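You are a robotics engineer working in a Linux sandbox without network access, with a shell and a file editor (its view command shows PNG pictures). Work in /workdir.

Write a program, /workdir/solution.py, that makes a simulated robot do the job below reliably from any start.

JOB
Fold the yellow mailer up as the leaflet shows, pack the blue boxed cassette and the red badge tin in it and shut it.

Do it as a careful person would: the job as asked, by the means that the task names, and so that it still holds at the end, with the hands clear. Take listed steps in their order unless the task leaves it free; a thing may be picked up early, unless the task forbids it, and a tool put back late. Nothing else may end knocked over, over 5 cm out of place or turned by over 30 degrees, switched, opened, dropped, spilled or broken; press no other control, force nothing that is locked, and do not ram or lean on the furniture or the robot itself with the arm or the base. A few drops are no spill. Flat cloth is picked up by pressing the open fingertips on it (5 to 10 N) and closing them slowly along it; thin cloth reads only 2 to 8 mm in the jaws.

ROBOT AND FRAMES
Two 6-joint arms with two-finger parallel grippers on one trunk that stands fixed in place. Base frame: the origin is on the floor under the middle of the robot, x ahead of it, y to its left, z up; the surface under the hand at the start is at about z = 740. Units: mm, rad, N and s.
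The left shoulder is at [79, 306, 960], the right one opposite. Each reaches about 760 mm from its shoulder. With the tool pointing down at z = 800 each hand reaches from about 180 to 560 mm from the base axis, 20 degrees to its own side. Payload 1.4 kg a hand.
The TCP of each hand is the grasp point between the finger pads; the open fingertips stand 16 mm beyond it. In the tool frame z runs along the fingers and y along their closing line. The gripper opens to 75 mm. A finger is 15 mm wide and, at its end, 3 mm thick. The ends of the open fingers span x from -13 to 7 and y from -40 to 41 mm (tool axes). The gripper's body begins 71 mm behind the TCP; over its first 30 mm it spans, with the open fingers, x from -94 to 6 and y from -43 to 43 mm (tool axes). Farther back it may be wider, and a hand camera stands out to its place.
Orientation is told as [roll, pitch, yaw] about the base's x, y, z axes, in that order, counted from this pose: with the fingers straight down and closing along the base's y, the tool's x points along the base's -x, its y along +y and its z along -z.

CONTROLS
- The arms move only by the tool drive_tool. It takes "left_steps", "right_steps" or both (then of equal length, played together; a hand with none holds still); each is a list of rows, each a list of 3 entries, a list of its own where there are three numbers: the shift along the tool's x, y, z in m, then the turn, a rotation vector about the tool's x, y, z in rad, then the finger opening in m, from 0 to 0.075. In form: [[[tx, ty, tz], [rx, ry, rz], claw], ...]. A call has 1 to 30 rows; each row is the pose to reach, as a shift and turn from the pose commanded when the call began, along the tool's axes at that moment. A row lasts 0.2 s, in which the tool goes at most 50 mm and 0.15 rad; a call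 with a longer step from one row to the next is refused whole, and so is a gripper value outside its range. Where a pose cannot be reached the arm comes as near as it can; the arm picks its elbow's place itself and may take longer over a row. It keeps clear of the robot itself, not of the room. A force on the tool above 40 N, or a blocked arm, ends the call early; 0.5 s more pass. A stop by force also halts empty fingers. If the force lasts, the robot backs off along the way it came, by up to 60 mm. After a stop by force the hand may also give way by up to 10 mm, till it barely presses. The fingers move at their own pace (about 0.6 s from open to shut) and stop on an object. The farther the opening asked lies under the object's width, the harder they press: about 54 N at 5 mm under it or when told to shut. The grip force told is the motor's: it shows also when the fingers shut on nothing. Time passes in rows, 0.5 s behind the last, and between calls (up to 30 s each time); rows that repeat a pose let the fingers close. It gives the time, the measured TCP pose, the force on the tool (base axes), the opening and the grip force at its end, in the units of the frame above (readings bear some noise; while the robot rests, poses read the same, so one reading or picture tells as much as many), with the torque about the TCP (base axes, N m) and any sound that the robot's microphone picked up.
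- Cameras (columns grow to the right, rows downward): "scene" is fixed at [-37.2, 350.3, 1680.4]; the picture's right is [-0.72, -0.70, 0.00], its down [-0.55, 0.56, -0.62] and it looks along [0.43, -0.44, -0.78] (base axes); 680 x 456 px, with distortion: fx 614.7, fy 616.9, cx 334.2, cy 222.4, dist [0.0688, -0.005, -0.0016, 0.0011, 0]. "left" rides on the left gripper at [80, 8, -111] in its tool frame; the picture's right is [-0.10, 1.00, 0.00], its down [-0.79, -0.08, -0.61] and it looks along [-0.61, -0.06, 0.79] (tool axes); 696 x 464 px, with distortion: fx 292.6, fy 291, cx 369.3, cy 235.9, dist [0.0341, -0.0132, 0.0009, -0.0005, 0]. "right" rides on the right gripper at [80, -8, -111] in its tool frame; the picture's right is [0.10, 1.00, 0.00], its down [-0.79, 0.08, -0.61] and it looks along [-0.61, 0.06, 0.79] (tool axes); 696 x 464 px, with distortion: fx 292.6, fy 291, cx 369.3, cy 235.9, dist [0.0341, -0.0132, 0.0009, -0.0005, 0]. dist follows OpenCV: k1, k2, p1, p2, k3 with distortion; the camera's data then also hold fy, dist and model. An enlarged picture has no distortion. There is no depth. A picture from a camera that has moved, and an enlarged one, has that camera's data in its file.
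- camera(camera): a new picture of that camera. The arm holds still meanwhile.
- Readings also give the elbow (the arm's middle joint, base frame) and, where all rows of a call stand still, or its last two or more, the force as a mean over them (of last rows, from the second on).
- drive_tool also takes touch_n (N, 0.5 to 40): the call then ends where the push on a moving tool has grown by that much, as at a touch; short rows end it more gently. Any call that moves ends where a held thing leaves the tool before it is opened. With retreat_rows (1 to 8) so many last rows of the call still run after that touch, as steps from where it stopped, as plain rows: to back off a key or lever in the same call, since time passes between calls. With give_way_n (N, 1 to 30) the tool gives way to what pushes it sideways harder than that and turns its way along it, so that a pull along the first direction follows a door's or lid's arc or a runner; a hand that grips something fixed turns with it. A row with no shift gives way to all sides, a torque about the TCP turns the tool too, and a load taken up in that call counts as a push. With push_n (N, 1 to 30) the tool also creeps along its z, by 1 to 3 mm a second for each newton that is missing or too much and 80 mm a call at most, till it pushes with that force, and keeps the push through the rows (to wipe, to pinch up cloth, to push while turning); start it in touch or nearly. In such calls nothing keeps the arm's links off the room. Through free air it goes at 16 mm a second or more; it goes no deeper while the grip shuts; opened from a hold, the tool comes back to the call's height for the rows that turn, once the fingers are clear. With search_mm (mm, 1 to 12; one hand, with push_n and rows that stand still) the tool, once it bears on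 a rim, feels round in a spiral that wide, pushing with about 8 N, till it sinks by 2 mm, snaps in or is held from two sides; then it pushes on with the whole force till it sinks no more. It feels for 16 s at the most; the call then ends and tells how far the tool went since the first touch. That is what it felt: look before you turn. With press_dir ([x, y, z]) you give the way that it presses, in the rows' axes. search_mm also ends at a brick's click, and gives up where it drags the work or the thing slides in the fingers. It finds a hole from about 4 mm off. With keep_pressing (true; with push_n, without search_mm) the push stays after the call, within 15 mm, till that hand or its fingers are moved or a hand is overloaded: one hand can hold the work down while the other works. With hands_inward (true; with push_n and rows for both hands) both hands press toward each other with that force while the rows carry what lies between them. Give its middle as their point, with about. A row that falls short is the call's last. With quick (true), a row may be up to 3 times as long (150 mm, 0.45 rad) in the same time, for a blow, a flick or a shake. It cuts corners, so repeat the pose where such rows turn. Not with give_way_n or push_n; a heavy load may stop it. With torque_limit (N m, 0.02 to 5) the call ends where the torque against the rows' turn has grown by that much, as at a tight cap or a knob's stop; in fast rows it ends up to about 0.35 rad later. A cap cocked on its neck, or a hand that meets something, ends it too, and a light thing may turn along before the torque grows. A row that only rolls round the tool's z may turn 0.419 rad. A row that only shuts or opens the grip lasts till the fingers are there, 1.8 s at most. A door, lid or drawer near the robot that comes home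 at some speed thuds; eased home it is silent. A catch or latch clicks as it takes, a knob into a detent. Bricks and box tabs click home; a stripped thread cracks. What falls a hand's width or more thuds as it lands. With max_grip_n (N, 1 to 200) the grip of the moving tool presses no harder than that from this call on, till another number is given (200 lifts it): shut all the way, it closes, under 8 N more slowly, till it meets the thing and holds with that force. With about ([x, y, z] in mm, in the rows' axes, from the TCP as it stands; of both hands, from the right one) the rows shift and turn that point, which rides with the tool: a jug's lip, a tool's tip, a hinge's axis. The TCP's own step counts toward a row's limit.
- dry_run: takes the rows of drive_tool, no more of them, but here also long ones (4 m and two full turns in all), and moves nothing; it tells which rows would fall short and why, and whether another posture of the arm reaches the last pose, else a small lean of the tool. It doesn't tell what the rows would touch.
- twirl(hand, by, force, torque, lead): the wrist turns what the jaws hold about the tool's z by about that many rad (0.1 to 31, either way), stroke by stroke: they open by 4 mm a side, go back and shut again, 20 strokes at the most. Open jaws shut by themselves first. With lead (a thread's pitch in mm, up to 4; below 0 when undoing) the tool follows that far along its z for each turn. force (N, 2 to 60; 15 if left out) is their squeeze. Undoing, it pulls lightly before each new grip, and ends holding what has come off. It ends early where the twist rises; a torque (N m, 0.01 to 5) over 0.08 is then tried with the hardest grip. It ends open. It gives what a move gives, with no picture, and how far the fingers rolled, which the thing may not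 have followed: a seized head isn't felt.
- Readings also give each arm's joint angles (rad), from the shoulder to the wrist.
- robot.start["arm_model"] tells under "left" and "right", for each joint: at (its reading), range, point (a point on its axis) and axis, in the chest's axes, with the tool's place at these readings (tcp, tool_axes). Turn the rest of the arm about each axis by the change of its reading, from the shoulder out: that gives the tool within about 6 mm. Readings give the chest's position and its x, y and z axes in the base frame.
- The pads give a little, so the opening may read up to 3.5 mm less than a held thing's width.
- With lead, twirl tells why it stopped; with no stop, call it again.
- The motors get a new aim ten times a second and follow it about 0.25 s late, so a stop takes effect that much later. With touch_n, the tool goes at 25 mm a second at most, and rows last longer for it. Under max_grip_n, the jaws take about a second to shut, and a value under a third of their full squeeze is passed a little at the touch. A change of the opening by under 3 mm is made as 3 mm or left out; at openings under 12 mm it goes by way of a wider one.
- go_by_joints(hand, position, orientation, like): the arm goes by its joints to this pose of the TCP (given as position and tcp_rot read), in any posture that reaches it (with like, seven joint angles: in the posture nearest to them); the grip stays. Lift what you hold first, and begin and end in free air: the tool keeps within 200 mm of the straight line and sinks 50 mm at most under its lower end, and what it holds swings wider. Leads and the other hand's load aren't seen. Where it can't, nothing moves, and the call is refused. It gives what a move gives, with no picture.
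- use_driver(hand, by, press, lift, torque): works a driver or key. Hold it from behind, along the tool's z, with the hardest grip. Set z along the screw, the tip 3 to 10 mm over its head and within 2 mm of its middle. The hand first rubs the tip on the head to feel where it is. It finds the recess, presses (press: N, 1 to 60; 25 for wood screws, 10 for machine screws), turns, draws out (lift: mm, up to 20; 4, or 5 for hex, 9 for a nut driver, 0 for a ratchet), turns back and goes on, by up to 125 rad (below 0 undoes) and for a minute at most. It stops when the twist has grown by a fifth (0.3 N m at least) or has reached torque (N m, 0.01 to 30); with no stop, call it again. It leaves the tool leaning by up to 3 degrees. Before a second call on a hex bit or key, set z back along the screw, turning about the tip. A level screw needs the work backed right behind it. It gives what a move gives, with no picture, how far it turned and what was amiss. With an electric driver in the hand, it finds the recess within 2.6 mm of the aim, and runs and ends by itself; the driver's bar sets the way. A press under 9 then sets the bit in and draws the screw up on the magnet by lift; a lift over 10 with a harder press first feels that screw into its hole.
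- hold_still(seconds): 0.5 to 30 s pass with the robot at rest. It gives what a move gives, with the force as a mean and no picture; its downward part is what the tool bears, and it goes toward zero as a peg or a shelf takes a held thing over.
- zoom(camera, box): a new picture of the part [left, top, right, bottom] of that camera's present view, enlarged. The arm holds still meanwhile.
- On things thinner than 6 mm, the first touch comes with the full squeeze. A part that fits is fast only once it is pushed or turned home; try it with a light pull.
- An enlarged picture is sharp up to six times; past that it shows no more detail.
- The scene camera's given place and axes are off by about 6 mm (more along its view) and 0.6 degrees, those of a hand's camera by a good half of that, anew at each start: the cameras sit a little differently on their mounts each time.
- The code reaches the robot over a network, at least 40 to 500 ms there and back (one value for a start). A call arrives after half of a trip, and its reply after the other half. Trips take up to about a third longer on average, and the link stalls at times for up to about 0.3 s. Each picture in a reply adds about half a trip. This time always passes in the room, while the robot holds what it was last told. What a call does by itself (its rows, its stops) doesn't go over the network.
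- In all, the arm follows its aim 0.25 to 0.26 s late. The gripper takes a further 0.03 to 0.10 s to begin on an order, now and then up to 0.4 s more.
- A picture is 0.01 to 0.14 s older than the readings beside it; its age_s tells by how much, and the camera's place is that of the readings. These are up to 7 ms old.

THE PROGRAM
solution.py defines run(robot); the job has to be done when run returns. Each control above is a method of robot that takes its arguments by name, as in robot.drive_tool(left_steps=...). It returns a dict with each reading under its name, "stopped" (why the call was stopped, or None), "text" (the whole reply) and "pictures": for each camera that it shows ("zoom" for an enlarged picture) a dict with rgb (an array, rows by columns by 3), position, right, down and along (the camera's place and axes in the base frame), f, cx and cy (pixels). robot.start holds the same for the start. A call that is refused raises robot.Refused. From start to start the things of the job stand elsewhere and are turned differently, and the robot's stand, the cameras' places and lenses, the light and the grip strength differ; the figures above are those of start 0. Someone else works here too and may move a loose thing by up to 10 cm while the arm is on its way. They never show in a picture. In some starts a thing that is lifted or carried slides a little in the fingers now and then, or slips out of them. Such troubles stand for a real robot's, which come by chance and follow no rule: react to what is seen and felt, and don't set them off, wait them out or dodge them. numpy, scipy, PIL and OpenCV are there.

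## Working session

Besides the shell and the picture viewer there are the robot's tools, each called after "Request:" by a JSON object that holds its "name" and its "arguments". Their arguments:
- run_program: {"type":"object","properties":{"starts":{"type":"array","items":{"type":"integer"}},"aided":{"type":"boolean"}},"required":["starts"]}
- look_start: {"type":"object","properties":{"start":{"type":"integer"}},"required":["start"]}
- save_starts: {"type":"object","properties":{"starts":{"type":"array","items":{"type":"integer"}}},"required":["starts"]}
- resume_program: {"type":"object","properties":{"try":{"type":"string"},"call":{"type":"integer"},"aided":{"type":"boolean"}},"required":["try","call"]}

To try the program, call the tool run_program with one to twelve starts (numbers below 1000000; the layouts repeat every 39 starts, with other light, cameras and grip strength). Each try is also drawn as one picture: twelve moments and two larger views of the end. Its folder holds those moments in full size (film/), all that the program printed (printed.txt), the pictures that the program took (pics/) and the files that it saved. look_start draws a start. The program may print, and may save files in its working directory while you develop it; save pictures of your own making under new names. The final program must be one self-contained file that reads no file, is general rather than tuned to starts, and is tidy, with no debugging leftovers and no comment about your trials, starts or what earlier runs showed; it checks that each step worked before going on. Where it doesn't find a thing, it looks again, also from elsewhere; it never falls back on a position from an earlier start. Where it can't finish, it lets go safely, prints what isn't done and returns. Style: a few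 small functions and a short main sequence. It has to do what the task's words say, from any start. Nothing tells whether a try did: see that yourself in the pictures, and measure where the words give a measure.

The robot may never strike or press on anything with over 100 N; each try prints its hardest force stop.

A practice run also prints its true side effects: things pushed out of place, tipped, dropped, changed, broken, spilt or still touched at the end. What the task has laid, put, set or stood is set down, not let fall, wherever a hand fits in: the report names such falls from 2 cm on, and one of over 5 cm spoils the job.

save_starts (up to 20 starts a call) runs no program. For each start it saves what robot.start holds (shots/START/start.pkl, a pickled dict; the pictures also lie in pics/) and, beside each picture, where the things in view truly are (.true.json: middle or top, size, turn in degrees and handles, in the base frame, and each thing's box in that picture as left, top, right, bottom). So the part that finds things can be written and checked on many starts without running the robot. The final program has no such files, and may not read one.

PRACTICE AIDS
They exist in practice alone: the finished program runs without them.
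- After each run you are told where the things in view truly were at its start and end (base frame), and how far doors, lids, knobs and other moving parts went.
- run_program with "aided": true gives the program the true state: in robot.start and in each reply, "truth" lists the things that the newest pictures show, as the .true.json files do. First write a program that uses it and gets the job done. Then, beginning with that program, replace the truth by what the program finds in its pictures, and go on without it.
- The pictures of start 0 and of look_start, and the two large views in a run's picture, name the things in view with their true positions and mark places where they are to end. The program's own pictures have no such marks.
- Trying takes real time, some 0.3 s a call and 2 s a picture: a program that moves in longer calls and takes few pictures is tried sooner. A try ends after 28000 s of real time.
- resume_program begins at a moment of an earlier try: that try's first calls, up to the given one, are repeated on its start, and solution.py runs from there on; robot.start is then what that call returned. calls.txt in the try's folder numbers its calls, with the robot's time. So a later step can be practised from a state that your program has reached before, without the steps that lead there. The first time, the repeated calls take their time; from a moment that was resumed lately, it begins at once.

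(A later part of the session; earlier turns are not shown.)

```bash
cd /workdir && cat dev/b_vision.py
```

```text
# ---------------------------------------------------------------- pictures

class View:
    """A picture, its lens, and where the robot says that it was taken."""

    def __init__(self, camera, picture, joints, gaps):
        self.camera, self.joints, self.gaps = camera, joints, gaps
        self.told = frame(np.transpose([picture[k] for k in ('right', 'down', 'along')]), picture['position'])
        self.focal = np.array([picture['f'], picture.get('fy') or picture['f']])
        self.centre = np.array([picture['cx'], picture['cy']])
        self.dist = np.array(picture['dist'] if 'dist' in picture else np.zeros(5), float)
        self.rgb = cv2.GaussianBlur(picture['rgb'].astype(np.float32), (0, 0), 0.7)
        self.size = np.array(self.rgb.shape[1::-1])
        red, green, blue = np.moveaxis(self.rgb, 2, 0)
        self.coloured = {'tin': (red - green > 0.27 * (red + green + 30)) & (green - blue < 0.25 * (red - green)),
                         'cassette': blue - np.maximum(red, green) > 0.25 * (blue + 15)}
        self.glow = green - blue
        self.yellow = self.glow / (green + blue + 15)

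    def project(self, pose, points):
        """Pixels of points; those behind or far beside the camera land outside the picture."""
        p = carry(inv(pose), points)
        x, y = np.moveaxis(np.clip(p[..., :2] / np.maximum(p[..., 2:], 1e-3), -2, 2), -1, 0)
        k1, k2, p1, p2, k3 = self.dist
        r2 = np.minimum(x * x + y * y, 3)
        gain = 1 + r2 * (k1 + r2 * (k2 + r2 * k3))
        return self.centre + self.focal * np.stack([x * gain + 2 * p1 * x * y + p2 * (r2 + 2 * x * x),
                                                    y * gain + 2 * p2 * x * y + p1 * (r2 + 2 * y * y)], -1)

    def shows(self, pixels, margin=3):
        return ((pixels > margin) & (pixels < self.size - 1 - margin)).all(-1)


def sample(image, pixels):
    return map_coordinates(image, [pixels[..., 1], pixels[..., 0]], order=1, mode='nearest')


def hidden_by_card(frames, eye, points, owner):
    hidden = np.zeros(len(points), bool)
    for k, t in enumerate(frames.values()):
        start, ends = carry(inv(t), eye), carry(inv(t), points)
        with np.errstate(divide='ignore', invalid='ignore'):
            part = start[2] / (start[2] - ends[:, 2])
            hit = start + part[:, None] * (ends - start)
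            ahead = (part > 0) & ((1 - part) * np.linalg.norm(ends - start, axis=1) > 2)
        hidden |= ahead & (panel_at(hit) == k) & (owner != k)
    return hidden


def visible_edges(frames, eye):
    """Samples on the edges that bound the card as seen from eye: flat points, normals, panels."""
    side = np.array([np.sign(carry(inv(t), eye)[2]) for t in frames.values()])
    crease = EDGE_BEYOND >= 0
    keep = ~crease | (side[EDGE_OWNER] != side[EDGE_BEYOND])
    points = EDGE_POINTS + HALF_CARD * (side[EDGE_OWNER, None] * Z + 0.7 * crease[:, None] * EDGE_NORMALS)
    stack = np.array(list(frames.values()))[EDGE_OWNER]
    world = place(stack, points)
    facing = abs(np.sum(stack[:, :3, 2] * (world - eye), 1)) / np.linalg.norm(world - eye, axis=1)
    keep &= (facing > 0.12) & ~hidden_by_card(frames, eye, place(stack, points - 2 * EDGE_NORMALS), EDGE_OWNER)
    keep &= ~hidden_by_card(frames, eye, world, EDGE_OWNER)
    return points[keep], EDGE_NORMALS[keep], EDGE_OWNER[keep]


def place(stack, points):
    return np.einsum('nij,nj->ni', stack[:, :3, :3], points) + stack[:, :3, 3]


def edge_strength(view, pixels, normals, steps):
    """How much the card seems to end at each of so many steps along the normals (0 to about 1)."""
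    line = pixels[:, None] + normals[:, None] * np.arange(steps[0] - 2, steps[-1] + 2.1, 0.5)[:, None]
    yellow, glow = sample(view.yellow, line), sample(view.glow, line)
    drop = (glow[:, 3:-5] - glow[:, 5:-3]) / (glow[:, :-8].clip(0) + 10)
    drop = np.maximum(drop, -0.6 * drop) + yellow[:, 3:-5] - yellow[:, 5:-3]
    return drop * np.clip((yellow[:, :-8] - 0.3) / 0.15, 0, 1)


def find_edges(view, pixels, normals, reach):
    """Offsets along the normals to the card's edges within reach, and which of them were found."""
    steps = np.arange(-np.ceil(reach.max()), np.ceil(reach.max()) + 0.1, 0.5)
    strength = edge_strength(view, pixels, normals, steps)
    best = np.argmax(np.minimum(strength, 0.35 + 0.2 * strength) * np.clip(1 - 0.5 * (steps / reach[:, None]) ** 2, 0, 1), 1)
    best = np.clip(best, 1, len(steps) - 2)
    a, b, c = (strength[np.arange(len(best)), best + i] for i in (-1, 0, 1))
    offsets = steps[best] + 0.5 * np.clip(0.5 * (a - c) / np.minimum(a - 2 * b + c, -1e-6), -1, 1)
    return offsets, (b > 0.06) & (abs(offsets) < reach)


# ---------------------------------------------------------------- what is known of the scene

# The range and the step in which a crease's angle is sought.
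SCANS = {'front': (-4, 105, 3), 'back': (-3, 105, 1.5), 'lid': (-50, 95, 2), 'tuck': (-30, 120, 4), 'wing': (-12, 120, 4),
         'front ear': (-36, 115, 4), 'back ear': (-36, 115, 4), 'outer': (0, 95, 3), 'top': (0, 100, 10), 'inner': (-40, 110, 4)}


class World:
    """Mean and covariance of the mailer's pose and folds, the joints' errors and the cameras' errors."""

    BOX, FOLDS, SCENE = slice(0, 3), slice(3, 19), slice(43, 49)
    OFFSETS = {'left': slice(19, 25), 'right': slice(31, 37)}
    MOUNTS = {'left': slice(25, 31), 'right': slice(37, 43), 'scene': SCENE}
    JITTER = np.array([1.0, 1.0, 1.0, 0.3, 0.3, 0.3])
    WANDER = np.array([0.06, 0.05, 0.05, 0.12, 0.12, 0.12])

    def __init__(self, start):
        self.chains = {h: Chain(start['arm_model'][h], np.array(start['chest position'])) for h in self.OFFSETS}
        self.lens = {h: inv(read_pose(start, h)) @ View(h, start['pictures'][h], None, None).told for h in self.chains}
        arm = [0.8, 0.6, 0.6, 1.8, 1.8, 1.8, 3, 3, 3.5, 0.35, 0.35, 0.35]
        self.x, self.seen, self.unsure, self.locked = np.zeros(49), np.zeros(16), set(), set()
        self.cov = np.diag(np.r_[15, 15, 4, [0.2] * 16, arm, arm, 5, 5, 8, 0.6, 0.6, 0.6] ** 2)

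    def box(self, x=None):
        x = self.x if x is None else x
        return shift(x[0], x[1], TABLE + HALF_CARD) @ turn(Z, x[2])

    def panels(self, x=None):
        return folded(self.box(x), (self.x if x is None else x)[self.FOLDS])

    def angle(self, name):
        return self.x[2 + NAMES.index(name)]

    def doubt(self, index, spread, value=None):
        """Something may have changed by about spread, or is now near value."""
        self.cov[index, index] += np.square(spread)
        if value is not None:
            self.x[index] = value

    def expect(self, name, angle, spread):
        """A crease should now stand near an angle. With a wide spread, it is sought if it is not seen there."""
        if name not in self.locked:
            self.doubt(2 + NAMES.index(name), spread, angle)
            self.unsure |= {name} if spread >= 6 else set()

    def lock(self, *names):
        """These creases are now held square."""
        for name in names:
            index = 2 + NAMES.index(name)
            self.cov[index], self.cov[:, index] = 0, 0
            self.doubt(index, 1.2, 90)
            self.seen[index - 3] = 90
        self.locked |= set(names)
        self.unsure -= self.locked

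    def drift(self):
        """Between two looks, bent creases creep and the arms' errors change."""
        for index, name in enumerate(NAMES[1:], 3):
            self.doubt(index, 0 if name in self.locked else 2 if abs(self.x[index]) > 4 else 0.3)
        for offsets in self.OFFSETS.values():
            self.doubt(np.r_[offsets], self.WANDER)

    def tool(self, hand, joints, x=None):
        """Where a tool truly is at these readings."""
        return self.chains[hand].pose(joints + (self.x if x is None else x)[self.OFFSETS[hand]])

    def camera(self, view, x=None):
        x = self.x if x is None else x
        mount = twist(x[self.MOUNTS[view.camera]])
        if view.camera == 'scene':
            return view.told @ mount
        return self.tool(view.camera, view.joints[view.camera], x) @ self.lens[view.camera] @ mount

    def masked(self, view):
        """Marks where in a picture the hands and forearms are, and where there is neither they nor card."""
        mask = np.zeros(view.size[::-1], np.uint8)
        pose = self.camera(view)
        for hand, chain in self.chains.items():
            tool = self.tool(hand, view.joints[hand])
            pieces = [carry(tool, p) for p in hand_hulls(view.gaps[hand])[:4 if hand == view.camera else 6]]
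            if hand != view.camera:
                joints = [carry(t, p) for t, p in zip(chain.links(view.joints[hand]), chain.points)]
                ball = 45 * np.r_[np.eye(3), -np.eye(3)]
                pieces += [np.r_[a + ball, b + ball] for a, b in zip(joints[1:4], joints[2:5])]
            for piece in pieces:
                piece = np.concatenate([piece + part * (piece[:, None] - piece) for part in (0.25, 0.5)]).reshape(-1, 3)
                piece = piece[carry(inv(pose), piece)[:, 2] > 15]
                if len(piece):
                    cv2.fillConvexPoly(mask, cv2.convexHull(view.project(pose, piece).astype(np.int32)), 1)
        view.mask = cv2.dilate(mask, np.ones((9, 9), np.uint8))
        view.bare = cv2.erode(((view.yellow < 0.3) & (view.mask == 0)).astype(np.uint8), np.ones((5, 5), np.uint8))
        return view

    def covered(self, view, x):
        """Where in a picture card should be, and is."""
        cover = np.zeros(view.size[::-1], np.uint8)
        for name, t in self.panels(x).items():
            cv2.fillPoly(cover, [view.project(view.pose, carry(t, OUTLINES[name])).astype(np.int32)], 1)
        return cover * (view.yellow > 0.3)

    def edges(self, view, x):
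        """Visible edge samples: flat points, their panels, their pixels and their normals there."""
        frames, pose = self.panels(x), view.pose
        points, normals, owner = visible_edges(frames, pose[:3, 3])
        stack = np.array(list(frames.values()))[owner]
        pixels, out, along = (view.project(pose, place(stack, points + d))
                              for d in (0, normals / 2, np.cross(Z, normals) / 2))
        across = (along - pixels) @ [[0, 1], [-1, 0]]
        across *= (np.sign(np.sum(across * (out - pixels), 1)) / (np.linalg.norm(across, axis=1) + 1e-9))[:, None]
        keep = view.shows(pixels) & (sample(view.mask, pixels) == 0)
        return points[keep], owner[keep], pixels[keep], across[keep]

    def slopes(self, view, x, points, owner):
        """How the pixels of these samples move with the state and with the picture's own jitter."""
        frames, pose = self.panels(x), view.pose
        world = place(np.array(list(frames.values()))[owner], points)
        pixels = view.project(pose, world)
        jac = np.zeros((len(points), 2, len(x) + 6))
        for i in range(19):
            nudged = np.array(list(self.panels(x + 0.1 * (np.arange(len(x)) == i)).values()))
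            jac[..., i] = (view.project(pose, place(nudged[owner], points)) - pixels) / 0.1
        for i in range(6):
            jac[..., len(x) + i] = (view.project(pose @ twist(0.1 * np.eye(6)[i]), world) - pixels) / 0.1
        before = inv(self.camera(view, x))
        for i in np.r_[self.MOUNTS[view.camera], self.OFFSETS.get(view.camera, slice(0))]:
            move = before @ self.camera(view, x + 0.1 * (np.arange(len(x)) == i))
            jac[..., i] = jac[..., len(x):] @ np.r_[move[:3, 3], rotvec(move)] / 0.1
        return jac

    def fit(self, views):
        """Corrects the state by the card's edges in these pictures. Gives the samples found and sought, by panel."""
        n = len(self.x)
        prior = np.r_[self.x, np.zeros(6 * len(views))]
        cov = np.diag(np.r_[np.zeros(n), np.tile(self.JITTER, len(views)) ** 2])
        cov[:n, :n] = self.cov
        state, stiffness = prior.copy(), np.linalg.inv(cov)
        for narrowing in (1, 1, 0.7, 0.5, 0.3, 0.2, 0.1, 0.05, 0, 0):
            samples = []
            for k, view in enumerate(views):
                own = slice(n + 6 * k, n + 6 * k + 6)
                view.pose = self.camera(view, state[:n]) @ twist(state[own])
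                points, owner, pixels, across = self.edges(view, state[:n])
                if not len(points):
                    continue
                slope = np.einsum('ni,nij->nj', across, self.slopes(view, state[:n], points, owner))
                jac = np.zeros((len(points), len(state)))
                jac[:, :n], jac[:, own] = slope[:, :n], slope[:, n:]
                scale = np.linalg.norm(slope[:, n:n + 2], axis=1)
                reach = np.clip(3 * narrowing * np.sqrt(np.sum(jac @ cov * jac, 1)), 2 + scale, 50)
                offset, hit = find_edges(view, pixels, across, reach)
                faint = sample(self.covered(view, state[:n]), pixels + 3 * across) > 0
                samples.append((jac, offset, reach, 1 + scale, owner, hit, faint))
            if not samples:
                return np.zeros((len(NAMES), 2))
            jac, offset, reach, noise, owner, hit, faint = map(np.concatenate, zip(*samples))
            step = np.zeros(len(state))
            for tolerance in (1, 0.5, 0.3, 0.3, 0.3):
                weight = hit / (1 + ((offset - jac @ step) / (tolerance * reach)) ** 2) ** 2
                weight /= noise ** 2 + (0.5 * reach * (narrowing > 0)) ** 2
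                information = stiffness + jac.T * weight @ jac
                step = np.linalg.solve(information, jac.T * weight @ offset - stiffness @ (state - prior))
            state += step
        self.x, self.cov = state[:n], np.linalg.inv(information)[:n, :n]
        good = hit & (abs(offset - jac @ step) < 0.7 * noise)
        return np.transpose([np.bincount(owner, w, len(NAMES)) for w in (good, np.where(faint & ~good, 0.4, 1))])

    def likeness(self, view, x):
        """How well a picture bears out a state: edges count for it, blank edges and faces that are not yellow against."""
        _, _, pixels, across = self.edges(view, x)
        strength = edge_strength(view, pixels, across, (-2, 2)).max(1) if len(pixels) else np.zeros(0)
        faces = view.project(view.pose, place(np.array(list(self.panels(x).values()))[CARD_OWNER], CARD_POINTS))
        return np.sum(np.clip(strength / 0.12, 0, 1) - 0.5) - 1.5 * sample(view.bare, faces[view.shows(faces)]).sum()

    def scan(self, views, name, expected):
        """The angle of a crease that the pictures bear out best, if that is clearly not the present one."""
        index = 2 + NAMES.index(name)
        angles = np.r_[self.x[index], np.arange(*SCANS[name if isinstance(name, str) else name[0]])]
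        scores = [sum(self.likeness(v, np.where(np.arange(len(self.x)) == index, a, self.x)) for v in views) for a in angles]
        return angles[np.argmax(scores - np.minimum(abs(angles - expected) / 8, 4) + 3 * (angles == angles[0]))]

    def adjust(self, views):
        """Fits the pictures, trying other angles for doubtful creases whose edges are missing. Gives the share found."""
        guess, cov = self.x.copy(), self.cov.copy()
        counts = self.fit(views)
        changed = False
        for index, name in enumerate(NAMES[1:], 3):
            good, total = counts[BRANCHES[name]].sum(0)
            if name in self.unsure and good < 0.8 * total and counts[:, 0].sum() > 0.5 * counts[:, 1].sum():
                angle = self.scan(views, name, guess[index])
                if abs(angle - self.x[index]) > 4:
                    guess[index], self.x[index], changed = angle, angle, True
        if changed:
            self.x, self.cov = guess, cov
            counts = self.fit(views)
        return counts[:, 0].sum() / max(counts[:, 1].sum(), 60)

    def locate(self, views):
        """Finds the mailer in pictures: as expected, else folded as when last seen, else farther off."""
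        self.drift()
        prior, cov, results = self.x.copy(), self.cov.copy(), []
        self.shares = []
        guesses = [prior[self.FOLDS]] + ([self.seen] if abs(self.seen - prior[self.FOLDS]).max() > 12 else [])
        for reach, folds in [(reach, folds) for reach in (0, 120) for folds in guesses]:
            self.x, self.cov = prior.copy(), cov.copy()
            self.x[self.FOLDS] = folds
            if reach:
                self.search(views, reach, 40)
            share = self.adjust(views)
            if share > 0.6:
                results.append((sum(self.likeness(v, self.x) for v in views) - 6 * len(results), self.x, self.cov))
            self.shares.append(round(100 * share))
            if share > 0.8:
                break
        _, self.x, self.cov = max(results, key=lambda result: result[0], default=(0, prior, cov))
        if results:
            self.seen, self.unsure = self.x[self.FOLDS].copy(), set()
        return bool(results)

    def search(self, views, reach, turned):
        """Seeks the mailer's place within reach (mm, degrees) by where the pictures are yellow."""
        frames = folded(shift(z=TABLE + HALF_CARD), self.x[self.FOLDS])
        points = place(np.array(list(frames.values()))[CARD_OWNER], CARD_POINTS)
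        maps = []
        for view in views:
            pose = self.camera(view)
            votes = np.where(view.yellow > 0.3, 1.0, -1.0) * (view.mask == 0)
            votes[[0, -1]] = votes[:, [0, -1]] = 0
            maps.append((view, pose, cv2.blur(votes, (5, 5))))
        best = self.x[:3]
        for spans, steps in (((reach, reach, turned), (20, 20, 10)), ((20, 20, 10), (5, 5, 2.5))):
            xs, ys, yaws = (b + np.arange(-(a // s), a // s + 1) * s for b, a, s in zip(best, spans, steps))
            places = np.array([(x, y, 0) for x in xs for y in ys])
            scores = np.array([sum(sample(votes, view.project(pose, places[:, None] + carry(turn(Z, yaw), points))).sum(1)
                                   for view, pose, votes in maps) for yaw in yaws])
            i, k = np.unravel_index(scores.argmax(), scores.shape)
            best = np.r_[places[k, :2], yaws[i]]
        self.cov[:3], self.cov[:, :3] = 0, 0
        self.doubt(np.arange(3), (10, 10, 3), best)

    def fit_fingertips(self, view):
        """Corrects a hand camera's mount by where it sees the open fingertips. Tells whether it saw both."""
        tips = np.array([(6.5, s * (view.gaps[view.camera] / 2 + 1.5), 15.3) for s in (-1, 1)])
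        mount = self.MOUNTS[view.camera]

        def pixels(x):
            return view.project(self.lens[view.camera] @ twist(x[mount]), tips).ravel()
        seen = [fingertip(view, guess) for guess in pixels(self.x).reshape(2, 2)]
        if any(p is None for p in seen):
            return False
        return self.correct(pixels, np.ravel(seen), 0.7)

    def touched(self, hand, joints, gap, height):
        """Corrects an arm's errors by the height at which its fingertips bear on something."""
        ends = np.concatenate([finger[:4] for finger in hand_hulls(gap)[:2]])
        self.correct(lambda x: carry(self.tool(hand, joints, x), ends)[:, 2].min(keepdims=True), height, 0.8)

    def correct(self, predict, seen, noise):
        """Takes in a measurement unless it is implausible."""
        now = predict(self.x)
        jac = np.transpose([(predict(self.x + 0.1 * e) - now) / 0.1 for e in np.eye(len(self.x))])
        error, spread = seen - now, jac @ self.cov @ jac.T + noise ** 2 * np.eye(len(now))
        if error @ np.linalg.solve(spread, error) > 25:
            return False
        gain = self.cov @ jac.T @ np.linalg.inv(spread)
        self.x, self.cov = self.x + gain @ error, self.cov - gain @ jac @ self.cov
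        return True


def fingertip(view, guess):
    """The apex of the dark finger that points up the picture near guess, or None."""
    u, v = np.round(guess).astype(int) - 30
    patch = cv2.resize(view.rgb[v:v + 70, u:u + 60, 0], None, fx=4, fy=4, interpolation=cv2.INTER_CUBIC)
    ground, finger = np.median(patch[:60]), np.percentile(patch[-30:], 8)
    _, labels = cv2.connectedComponents((patch < (ground + finger) / 2).astype(np.uint8))
    blob = labels == np.bincount(labels[-1][labels[-1] > 0], minlength=2).argmax()
    rows, columns = np.nonzero(blob)
    if finger > 0.6 * ground or not len(rows) or not 0 < rows.min() < 230 or not 40 < blob[rows.min() + 40].sum() < 88:
        return None
    return u + columns[rows < rows.min() + 10].mean() / 4 - 0.375, v + rows.min() / 4 - 0.5


# ---------------------------------------------------------------- tin and cassette in pictures

SHAPES = {'tin': {'flat': np.array([(*polar(25, a), z) for a in range(0, 360, 15) for z in (1, 18)])},
          'cassette': {'upright': block((-8.5, 8.5), (-54.5, 54.5), (17, 78)),
                       'flat': block((-35, 35), (-54.5, 54.5), (0, 17))}}


def find_thing(world, view, name, height=TABLE):
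    """The best match of a thing's outline with a patch of its colour: overlap, how it lies, and its frame."""
    pose, best = world.camera(view), (0, None, None)
    mask = cv2.morphologyEx(view.coloured[name].astype(np.uint8), cv2.MORPH_CLOSE, np.ones((7, 7), np.uint8))
    for contour in cv2.findContours(mask, cv2.RETR_EXTERNAL, cv2.CHAIN_APPROX_SIMPLE)[0]:
        patch = cv2.convexHull(contour).astype(np.float32)
        ray = pose[:3, :3] @ np.r_[(patch.mean((0, 1)) - view.centre) / view.focal, 1]
        for posture, shape in SHAPES[name].items():
            guess = pose[:3, 3] + ray * (height + shape[:, 2].mean() - pose[2, 3]) / min(ray[2], -0.01)
            if cv2.contourArea(contour) < 60 or not (170 < guess[0] < 720 and abs(guess[1]) < 750):
                continue

            def mismatch(p):
                pixels = view.project(pose, carry(shift(p[0], p[1], height) @ turn(Z, p[2]), shape))
                outline = cv2.convexHull(pixels.astype(np.float32))
                common = cv2.intersectConvexConvex(outline, patch)[0]
                return -common / (cv2.contourArea(outline) + cv2.contourArea(patch) - common)
            first = np.array(min(((*guess[:2], yaw) for yaw in range(-90, 90, 15)), key=mismatch))
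            fit = minimize(mismatch, first, method='Nelder-Mead', tol=0.05,
                           options={'initial_simplex': first + 8 * np.eye(4, 3, -1)})
            if -fit.fun > best[0]:
                best = -fit.fun, posture, shift(*fit.x[:2], height) @ turn(Z, fit.x[2] if name == 'cassette' else 0)
    return best
```

```bash
cd /workdir && cat dev/dbg.py dev/mock.py; cat /tmp/t5.py; cat /tmp/sh.py; cat lg
```

```text
# ================================================================ development only
import pickle, copy, builtins, traceback, time
np.set_printoptions(suppress=True, precision=1, linewidth=220)
TRUTH, RIG, COUNT = {}, [], [0]
_LOG = open('log.txt', 'a') if __name__ != '__main__' else None
THINGS = ('yellow mailer', 'blue boxed cassette', 'red badge tin')
TNAME = {'front': 'front wall', 'back': 'back wall', 'lid': 'lid', 'tuck': 'tuck flap'}
for _s, _w in ((1, 'right'), (-1, 'left')):
    TNAME.update({('front ear', _s): _w + ' front ear', ('back ear', _s): _w + ' back ear', ('wing', _s): _w + ' lid wing',
                  ('outer', _s): _w + ' outer wall', ('top', _s): _w + ' wall top', ('inner', _s): _w + ' inner wall'})


def log(*a):
    builtins.print(*a, file=_LOG, flush=True)


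def print(*a):
    builtins.print(*a); log(*a)


def short(n):
    return n if isinstance(n, str) else {'front ear': 'fe', 'back ear': 'be'}.get(n[0], n[0][:3]) + ('R' if n[1] > 0 else 'L')


def overlay(world, view, scale=1):
    im = np.clip(view.rgb, 0, 255)
    im = (255 * (im / 255) ** 0.8).astype(np.uint8)
    if scale != 1: im = cv2.resize(im, None, fx=scale, fy=scale, interpolation=cv2.INTER_CUBIC)
    if not hasattr(view, 'pose'): view.pose = world.camera(view)
    _, _, pixels, across = world.edges(view, world.x)
    if len(pixels):
        off, hit = find_edges(view, pixels, across, np.full(len(pixels), 3.0))
        for p, o, h in zip(pixels, off, hit):
            cv2.circle(im, tuple(np.round((p + .5) * scale - .5).astype(int)), 1, (0, 0, 255) if h and abs(o) < 1.8 else (255, 0, 0), -1)
    cs, _ = cv2.findContours(view.mask, cv2.RETR_LIST, cv2.CHAIN_APPROX_SIMPLE)
    cv2.drawContours(im, [(c * scale).astype(np.int32) for c in cs], -1, (0, 160, 0), 1)
    return im[..., ::-1]


def snapshot(rig):
    return ({k: v for k, v in rig.world.__dict__.items() if k != 'chains'},
            {k: v for k, v in rig.__dict__.items() if k not in ('robot', 'world', 'reply')})


def dump(name, what):
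    with open(name, 'ab') as f: pickle.dump(what, f)


def loads(path):
    out = []
    with open(path, 'rb') as f:
        while True:
            try: out.append(pickle.load(f))
            except EOFError: return out


class Spy:
    def __init__(self, robot, n=0):
        self._r = robot; self.start = robot.start; self.n = n; self.Refused = robot.Refused; self.keep(robot.start)
    def keep(self, r):
        self.t = r.get('t') or self.__dict__.get('t', 0)
        if r.get('pictures'):
            self.fresh = {t['name'].replace('yellow mailer ', ''): t for t in r.get('truth', [])}
            TRUTH.update(self.fresh)
            for p in r['pictures'].values(): p['call'], p['truth'] = self.n, self.fresh
    def __getattr__(self, name):
        def call(**kw):
            if RIG: dump('states.pkl', (self.n, *snapshot(RIG[0])))
            self.n += 1
            try: r = getattr(self._r, name)(**kw)
            except self.Refused as e:
                log(f'   [{self.n}] {name} REFUSED', str(e)[:200]); raise
            self.keep(r)
            odd = [l for l in r['text'].split('\n') if not l.startswith(('t:', 'left_', 'right_', 'chest', 'left joints', 'right joints', 'taken', 'stop')) and 'f, cx and cy' not in l]
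            odd = [l for l in odd if not any(w in l for w in ('keeps pressing', 'pushes with', 'mean force', 'averaged'))]
            st = str(r['stopped'] or '').replace('stopped in ', '').replace('; the commanded pose is now the measured one', '').replace('(the readings are from after the stop)', '').replace('the force on the tool passed its limit at', 'FORCE')
            if odd or (st and 'held thing' not in st): log(f'   [{self.n}]', st, '|', ' / '.join(odd)[:300])
            return r
        return call


def where():
    import sys
    return ' < '.join(f'{f.name}:{f.lineno}' for f in traceback.extract_tb(sys.exc_info()[2])[::-1] if f.name not in ('<lambda>', 'call', 'attempt', 'play', '_p', 'move'))


def truly(name):
    t = TRUTH.get({'tin': THINGS[2], 'cassette': THINGS[1]}[name])
    return t and (t['centre'], t['yaw'], t['tilt'])


def trace(*a):
    rig = RIG[0]
    if a[0] == 'STEP':
        rig.step = [n for n, _ in STEPS].index(a[1])
    if a[0] in ('STEP', 'PROBLEM'):
        dump('steps.pkl', (rig.robot.n, a[0], *snapshot(rig)))
        a += (f't={rig.robot.t}',)
    if a[0] == 'PROBLEM': a = (a[0], a[1][:60], *a[2:])
    log(f'[{rig.robot.n}]', *[round(float(v), 1) if isinstance(v, float) and abs(v) > 1 else v for v in a])


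_view_init = View.__init__
def _vi(self, camera, picture, joints, gaps):
    _view_init(self, camera, picture, joints, gaps); self.args = (camera, {k: v for k, v in picture.items() if k != 'rgb'}, joints, gaps)
View.__init__ = _vi


_locate = World.locate
def _loc(W, views):
    before = copy.deepcopy({k: v for k, v in W.__dict__.items() if k != 'chains'})
    t0 = time.process_time()
    ok = _locate(W, views)
    t0 = time.process_time() - t0
    if not _LOG: return ok
    n = RIG[0].robot.n
    seen = {}
    for v in views: seen.update(v.args[1].get('truth', {}))
    dump('looks.pkl', (n, before, [v.args for v in views], W.x, ok))
    ims = [cv2.copyMakeBorder(i := overlay(W, v), 0, max(0, 464 - i.shape[0]), 0, 0, 0)[:464] for v in views]
    cv2.imwrite(f'fit{n:04d}.jpg', np.hstack(ims))
    s = f'[{n}] look {"".join(v.camera[0] for v in views)} {"" if ok else "NOT FOUND "}{W.shares} {t0:.0f}s box {W.x[:3].round()}'
    m = seen.get('yellow mailer')
    if m:
        e = W.x[:3] - (*m['centre'][:2], m['yaw']); e[2] = (e[2] + 180) % 360 - 180
        s += f' err {e.round()}' + (f' TILT {m["tilt"]}' if m['tilt'] > 2 else '')
    for k, name in enumerate(NAMES[1:]):
        t, a = seen.get(TNAME[name]), W.angle(name)
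        fresh = name in before['unsure']
        if t and abs(a - t['now']) > 6: s += f' {short(name)} {a:.0f}/{t["now"]:.0f}!'
        elif t and (fresh or abs(a - before['seen'][k]) > 4): s += f' {short(name)} {a:.0f}/{t["now"]:.0f}'
        elif not t and (fresh or abs(a - before['seen'][k]) > 4): s += f' {short(name)} {a:.0f}'
    log(s)
    return ok
World.locate = _loc


_play = Rig.play
def _p(self, tracks, **o):
    out = 'raised'
    try:
        out = _play(self, tracks, **o)
    finally:
        if _LOG:
            dump('moves.pkl', dict(n=self.robot.n, out=out, opts=o, command=dict(self.command), joints=dict(self.joints), raw={k: v for k, v in self.reply.items() if k not in ('pictures', 'truth')}, moved=list(tracks)))
    return out
Rig.play = _p


def watch(rig, tag, hand, cam=None):
    if not WATCH: return
    B = inv(rig.spot()); g = rig.gaps[hand] / 2
    rig.clicks += str(rig.robot.camera(camera=cam or hand).get('heard')).count('click')
    f = rig.robot.fresh
    log(f'[{rig.robot.n}]', tag, hand[0], 'tips', carry(B @ rig.pose(hand), [(1.5, -g, TIP), (1.5, g, TIP)]).ravel().round(), 'lead', (carry(B @ rig.aim(hand), (0, 0, TIP)) - carry(B @ rig.pose(hand), (0, 0, TIP))).round(),
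        'F', np.round(rig.reply[hand + '_ft_force']), 'gap', rig.gaps[hand],
        ' '.join(f'{short(n)}={f[TNAME[n]]["now"]:.0f}' for n in NAMES[1:] if TNAME[n] in f and abs(f[TNAME[n]]['now'] - rig.world.angle(n)) > 4),
        *[(k[:3], t['centre'], t['yaw'], t['tilt']) for k, t in f.items() if k in THINGS[1:] and tag in ('grasped', 'stood')])


WATCH, RESUME, LAST, ONCE = True, [], 99, False
_Rig, _run = Rig, run


def run(robot):
    global Rig, STEPS
    first = 0
    if RESUME:
        def d(c):
            return sum(abs(np.degrees(robot.start[h + '_joint angles'])[JOINTS] - c[1][3]['joints'][h]).sum() for h in HANDS)
        cands = [(r, s) for r, n in RESUME for s in loads(f'/workdir/runs/{r}/steps.pkl') if s[0] == n][::-1]
        name, (n, kind, w, r) = min(cands, key=d)
        start = pickle.load(open(f'/workdir/runs/{name}/start.pkl', 'rb'))
        spy = Spy(robot, n); spy.start = start
        rig = _Rig(spy); rig.world.__dict__.update(w); rig.__dict__.update(r); rig.reply = robot.start
        first = rig.step
        log('resumed', name, n, kind, round(d((name, (n, kind, w, r))), 1))
    else:
        spy = Spy(robot); start = robot.start; rig = _Rig(spy); kind = 'STEP'
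    pickle.dump(start, open('start.pkl', 'wb'))
    RIG.append(rig)
    try:
        if kind == 'PROBLEM':
            let_go(rig); find_mailer(rig)
        for k, (name, step) in list(enumerate(STEPS))[first:LAST + 1]:
            trace('STEP', name)
            problem = attempt(rig, step) if not ONCE else step(rig)
            if problem:
                attempt(rig, let_go)
                print(f'Stopped: {problem}. Not done:', name)
                return
        print('DONE', rig.robot.t)
    except Exception:
        print(traceback.format_exc()[-300:])
"""offline: perfect robot, reports reach and clearance per calling function"""
import inspect, collections
from scipy.spatial import ConvexHull
exec(open('/workdir/dev/off.py').read())
def grid(outline):
    lo,hi=outline.min(0),outline.max(0)
    g=np.stack(np.meshgrid(np.arange(lo[0],hi[0],6),np.arange(lo[1],hi[1],6)),-1).reshape(-1,2)
    g=g[[cv2.pointPolygonTest(outline.astype(np.float32),tuple(p),False)>=0 for p in g]]
    return np.c_[g,0*g[:,0]]
CLOUD={n:np.r_[grid(PANELS[n][3]),EDGE_POINTS[EDGE_OWNER==k]] for k,n in enumerate(NAMES)}
PIECES=['finger','finger','body','wrist','camera','stalk']
EQ=[ConvexHull(p).equations for p in hand_hulls(0)]
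def surface(p):
    w=np.random.RandomState(0).dirichlet(np.ones(len(p))*.15,150); return np.r_[p,w@p]
def depth(tool,gap,pts):
    q=carry(inv(tool),pts); out=[]
    for k,e in enumerate(EQ):
        qq=q-(0,(gap/2,-gap/2,0,0,0,0)[k],0)
        out.append(-(qq@e[:,:3].T+e[:,3]).max(1).min())
    return out
def nm(n): return n if isinstance(n,str) else n[0]+'LR'[n[1]>0]
def arms_near(W,js):
    def links(h):
        ch=W.chains[h]; L=ch.links(js[h]); P=[carry(t,p) for t,p in zip(L,ch.points)]; T=L[-1]@ch.tool
        return {'fore':np.linspace(P[2],P[3],8),'hand':np.r_[np.linspace(P[3],P[4],3),np.linspace(P[4],carry(T,(-44,0,-90)),4)]}
    A,B=links('left'),links('right')
    return [(np.linalg.norm(A[a][:,None]-B[b][None],axis=2).min(),a,b) for a in A for b in B]
class Mock(Rig):
    def __init__(self,start,box,stand=None):
        self.world=World(start); self.clicks=0; self.note(start); self.command=dict(self.joints); self.opening={h:75. for h in HANDS}
        self.world.x[:3]=box; self.found=collections.OrderedDict(); self.rows=0; self.pics=0; self.hit=True; self.carrying=None; self.places={}
        self.obst={} if stand is None else {'cassette':np.array([(stand[0]+a,stand[1]+b,818) for a in (-9,9) for b in range(-55,56,5)]),'stand':np.array([(stand[0]+a,stand[1]+b,760) for a in range(-35,36,10) for b in range(-65,66,10)])}
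    def where(self):
        st=[f for f in inspect.stack(0) if f.filename in ('c_rig','d_fold','e_pack','f_main') and f.function not in ('where','move','swing','play','settle','press','<lambda>','<dictcomp>','<module>','set_crease')]
        return '<'.join(f'{f.function}:{f.lineno}' for f in st[:2])
    def put(self,w,k,v): d=self.found.setdefault(w,{}); d[k]=min(d.get(k,1e9),v) if k[:4]=='ARMS' else max(d.get(k,-1e9),v)
    def play(self,tracks,**o):
        w=self.where(); W=self.world
        obst={nm(n):carry(t,CLOUD[n]) for n,t in W.panels().items() if n!='base'}|self.obst
        n=len(next(iter(tracks.values()))); self.rows+=n+2.5*np.ceil(n/30)+2
        for i in range(n):
            for h,t in tracks.items():
                d,a=apart(W.chains[h].pose(self.command[h]),W.chains[h].pose(t[i][0]))
                if d>50 or a>8.5: self.put(w,'STEP',max(d,a))
                self.command[h],self.opening[h]=t[i]
            self.joints=dict(self.command); self.gaps={h:max(g,self.least) for h,g in self.opening.items()}; self.clicks=2
            if i%3==0:
                for d,a,b in arms_near(W,self.joints):
                    if d<(150 if 'fore' in (a,b) else 125): self.put(w,f'ARMS {a}-{b}',d)
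            for h in tracks:
                ch=W.chains[h]; q=self.joints[h]; m=np.minimum(q-ch.limits[0],ch.limits[1]-q)
                if m.min()<8: self.put(w,f'{h[0]}:J{JOINTS[m.argmin()]+1}',-m.min())
                if q[2]>self.ELBOW[1] or q[2]<self.ELBOW[0]: self.put(w,f'{h[0]}:elbow',q[2])
                if not self.hit: continue
                T=self.pose(h); g=self.gaps[h]
                for k,p in enumerate(hand_hulls(g)):
                    z=carry(T,p[4:] if k<2 else p)[:,2].min()-TABLE
                    if z<8: self.put(w,f'{h[0]}:{PIECES[k]}/table',-z)
                for k,p in enumerate(hand_hulls(g)):
                    q=carry(T,surface(p)); q=q[(q[:,2]<905)&(q[:,2]>790)&(abs(q[:,1])<470)]
                    if len(q) and q[:,0].min()<185: self.put(w,f'{h[0]}:{PIECES[k]}/shelf',185-q[:,0].min())
                O=OTHER[h]; other={'hand':np.concatenate([carry(self.pose(O),surface(p)) for p in hand_hulls(self.gaps[O])])} if np.linalg.norm(T[:3,3]-self.pose(O)[:3,3])<330 else {}
                for name,pts in (obst|other).items():
                    for k,d in enumerate(depth(T,g,pts)):
                        if d>(-10 if name in('hand','cassette','stand') else -3): self.put(w,f'{h[0]}:{PIECES[k]}/{name}',d)
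    ELBOW=(-1e9,1e9); least=0
    def wait(self,t): self.rows+=5*t
    def rebase(self,h): self.rows+=6
    def look(self,*c):
        self.pics+=len(c); W=self.world
        if W.angle('front ear' and ('front ear',-1))>50 and W.angle(('outer',1))<5 and not hasattr(self,'sag'):
            self.sag=1; W.expect('back',73,1); W.expect('lid',-25,1); W.expect('front',76,1)
        return True
    def view(self,*a): return None
    def report(self,least=0,only=None):
        for w,d in self.found.items():
            t=' '.join(f'{k}={v:.0f}' for k,v in d.items() if (v>least or ':J' in k or 'cass' in k) and not (only and k[0]!=only and '/' in k))
            if t: print(w,t)
        self.found.clear(); print('time',self.rows*.2,'pics',self.pics)
World.touched=lambda *a: None

def seek(rig,name):
    hand=PICKER[name]; x,y=rig.places[name][:2,3]
    rig.swing(**{hand: (raised(hand, pose_at(shift(max(x - 25, 300), y, TABLE), hand, (0, 0, 0)), 135), 75)})
    return 'upright',rig.places[name]
exec(open('/workdir/dev/mock.py').read())
for stand,tin,last in (((346,243),(313,-442),-162),((552,429),(472,-410),-55),((447,196),(370,-489),-209)):
    r=Mock(load(1),(390,last,-90)); W=r.world; r.sag=1
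    for n in NAMES[1:]: W.expect(n,{'lid':-25,'tuck':22}.get(n,0 if n[0]=='wing' else 90),1)
    r.places={'cassette':shift(*stand,TABLE),'tin':shift(*tin,TABLE)}
    find_thing=lambda w,v,name,h=0: (1,'flat',r.places[name] if r.places[name] is not None else W.box())
    try:
        r.least=9; stand_back(r,*HANDS); carry_box(r,shift(385,min(0,stand[1]-235),741.4)@turn(Z,-90))
        r.least=16; pack_cassette(r); r.least=49; pack_tin(r); r.least=9
        fold_wing(r,'left'); fold_wing(r,'right'); r.least=0; shut_lid(r)
    except Failed as e: print('FAILED',e)
    for w in list(r.found):
        if w.startswith(('tuck_in','track','squeeze_wing','twist_wing','shut_lid')): r.found[w]={a:b for a,b in r.found[w].items() if not any(t in a for t in ('wing','lid','tuck'))}
    r.report(3)
exec(open('/workdir/dev/off.py').read())
run,a,b=sys.argv[1],int(sys.argv[2]),int(sys.argv[3])
import io,contextlib,re
o=io.StringIO()
with contextlib.redirect_stdout(o): show(run,range(a,b+1),(sys.argv[4] if len(sys.argv)>4 and sys.argv[4] in HANDS else None),'abs' not in sys.argv)
t=re.sub(r'\[ +','[',o.getvalue()); t=re.sub(r' +',' ',t); t=re.sub(r'(\d)\.([] ])',r'\1\2',t).replace('-0 ','0 ').replace('-0]','0]')
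print('\n'.join(l[:130] for l in t.split('\n')))
#!/bin/bash
# lg run:start [from-regex] [width]
r=${1%%:*}; s=${1##*:}; d=$(ls -d runs/${r}_start${s} | tail -n 1)
sed -n "/${2:-.}/,\$p" $d/log.txt | sed -E 's/\[ +/[/g; s/ +/ /g; s/([0-9])\.([] ])/\1\2/g; s/array//g' | cut -c1-${3:-200}
```

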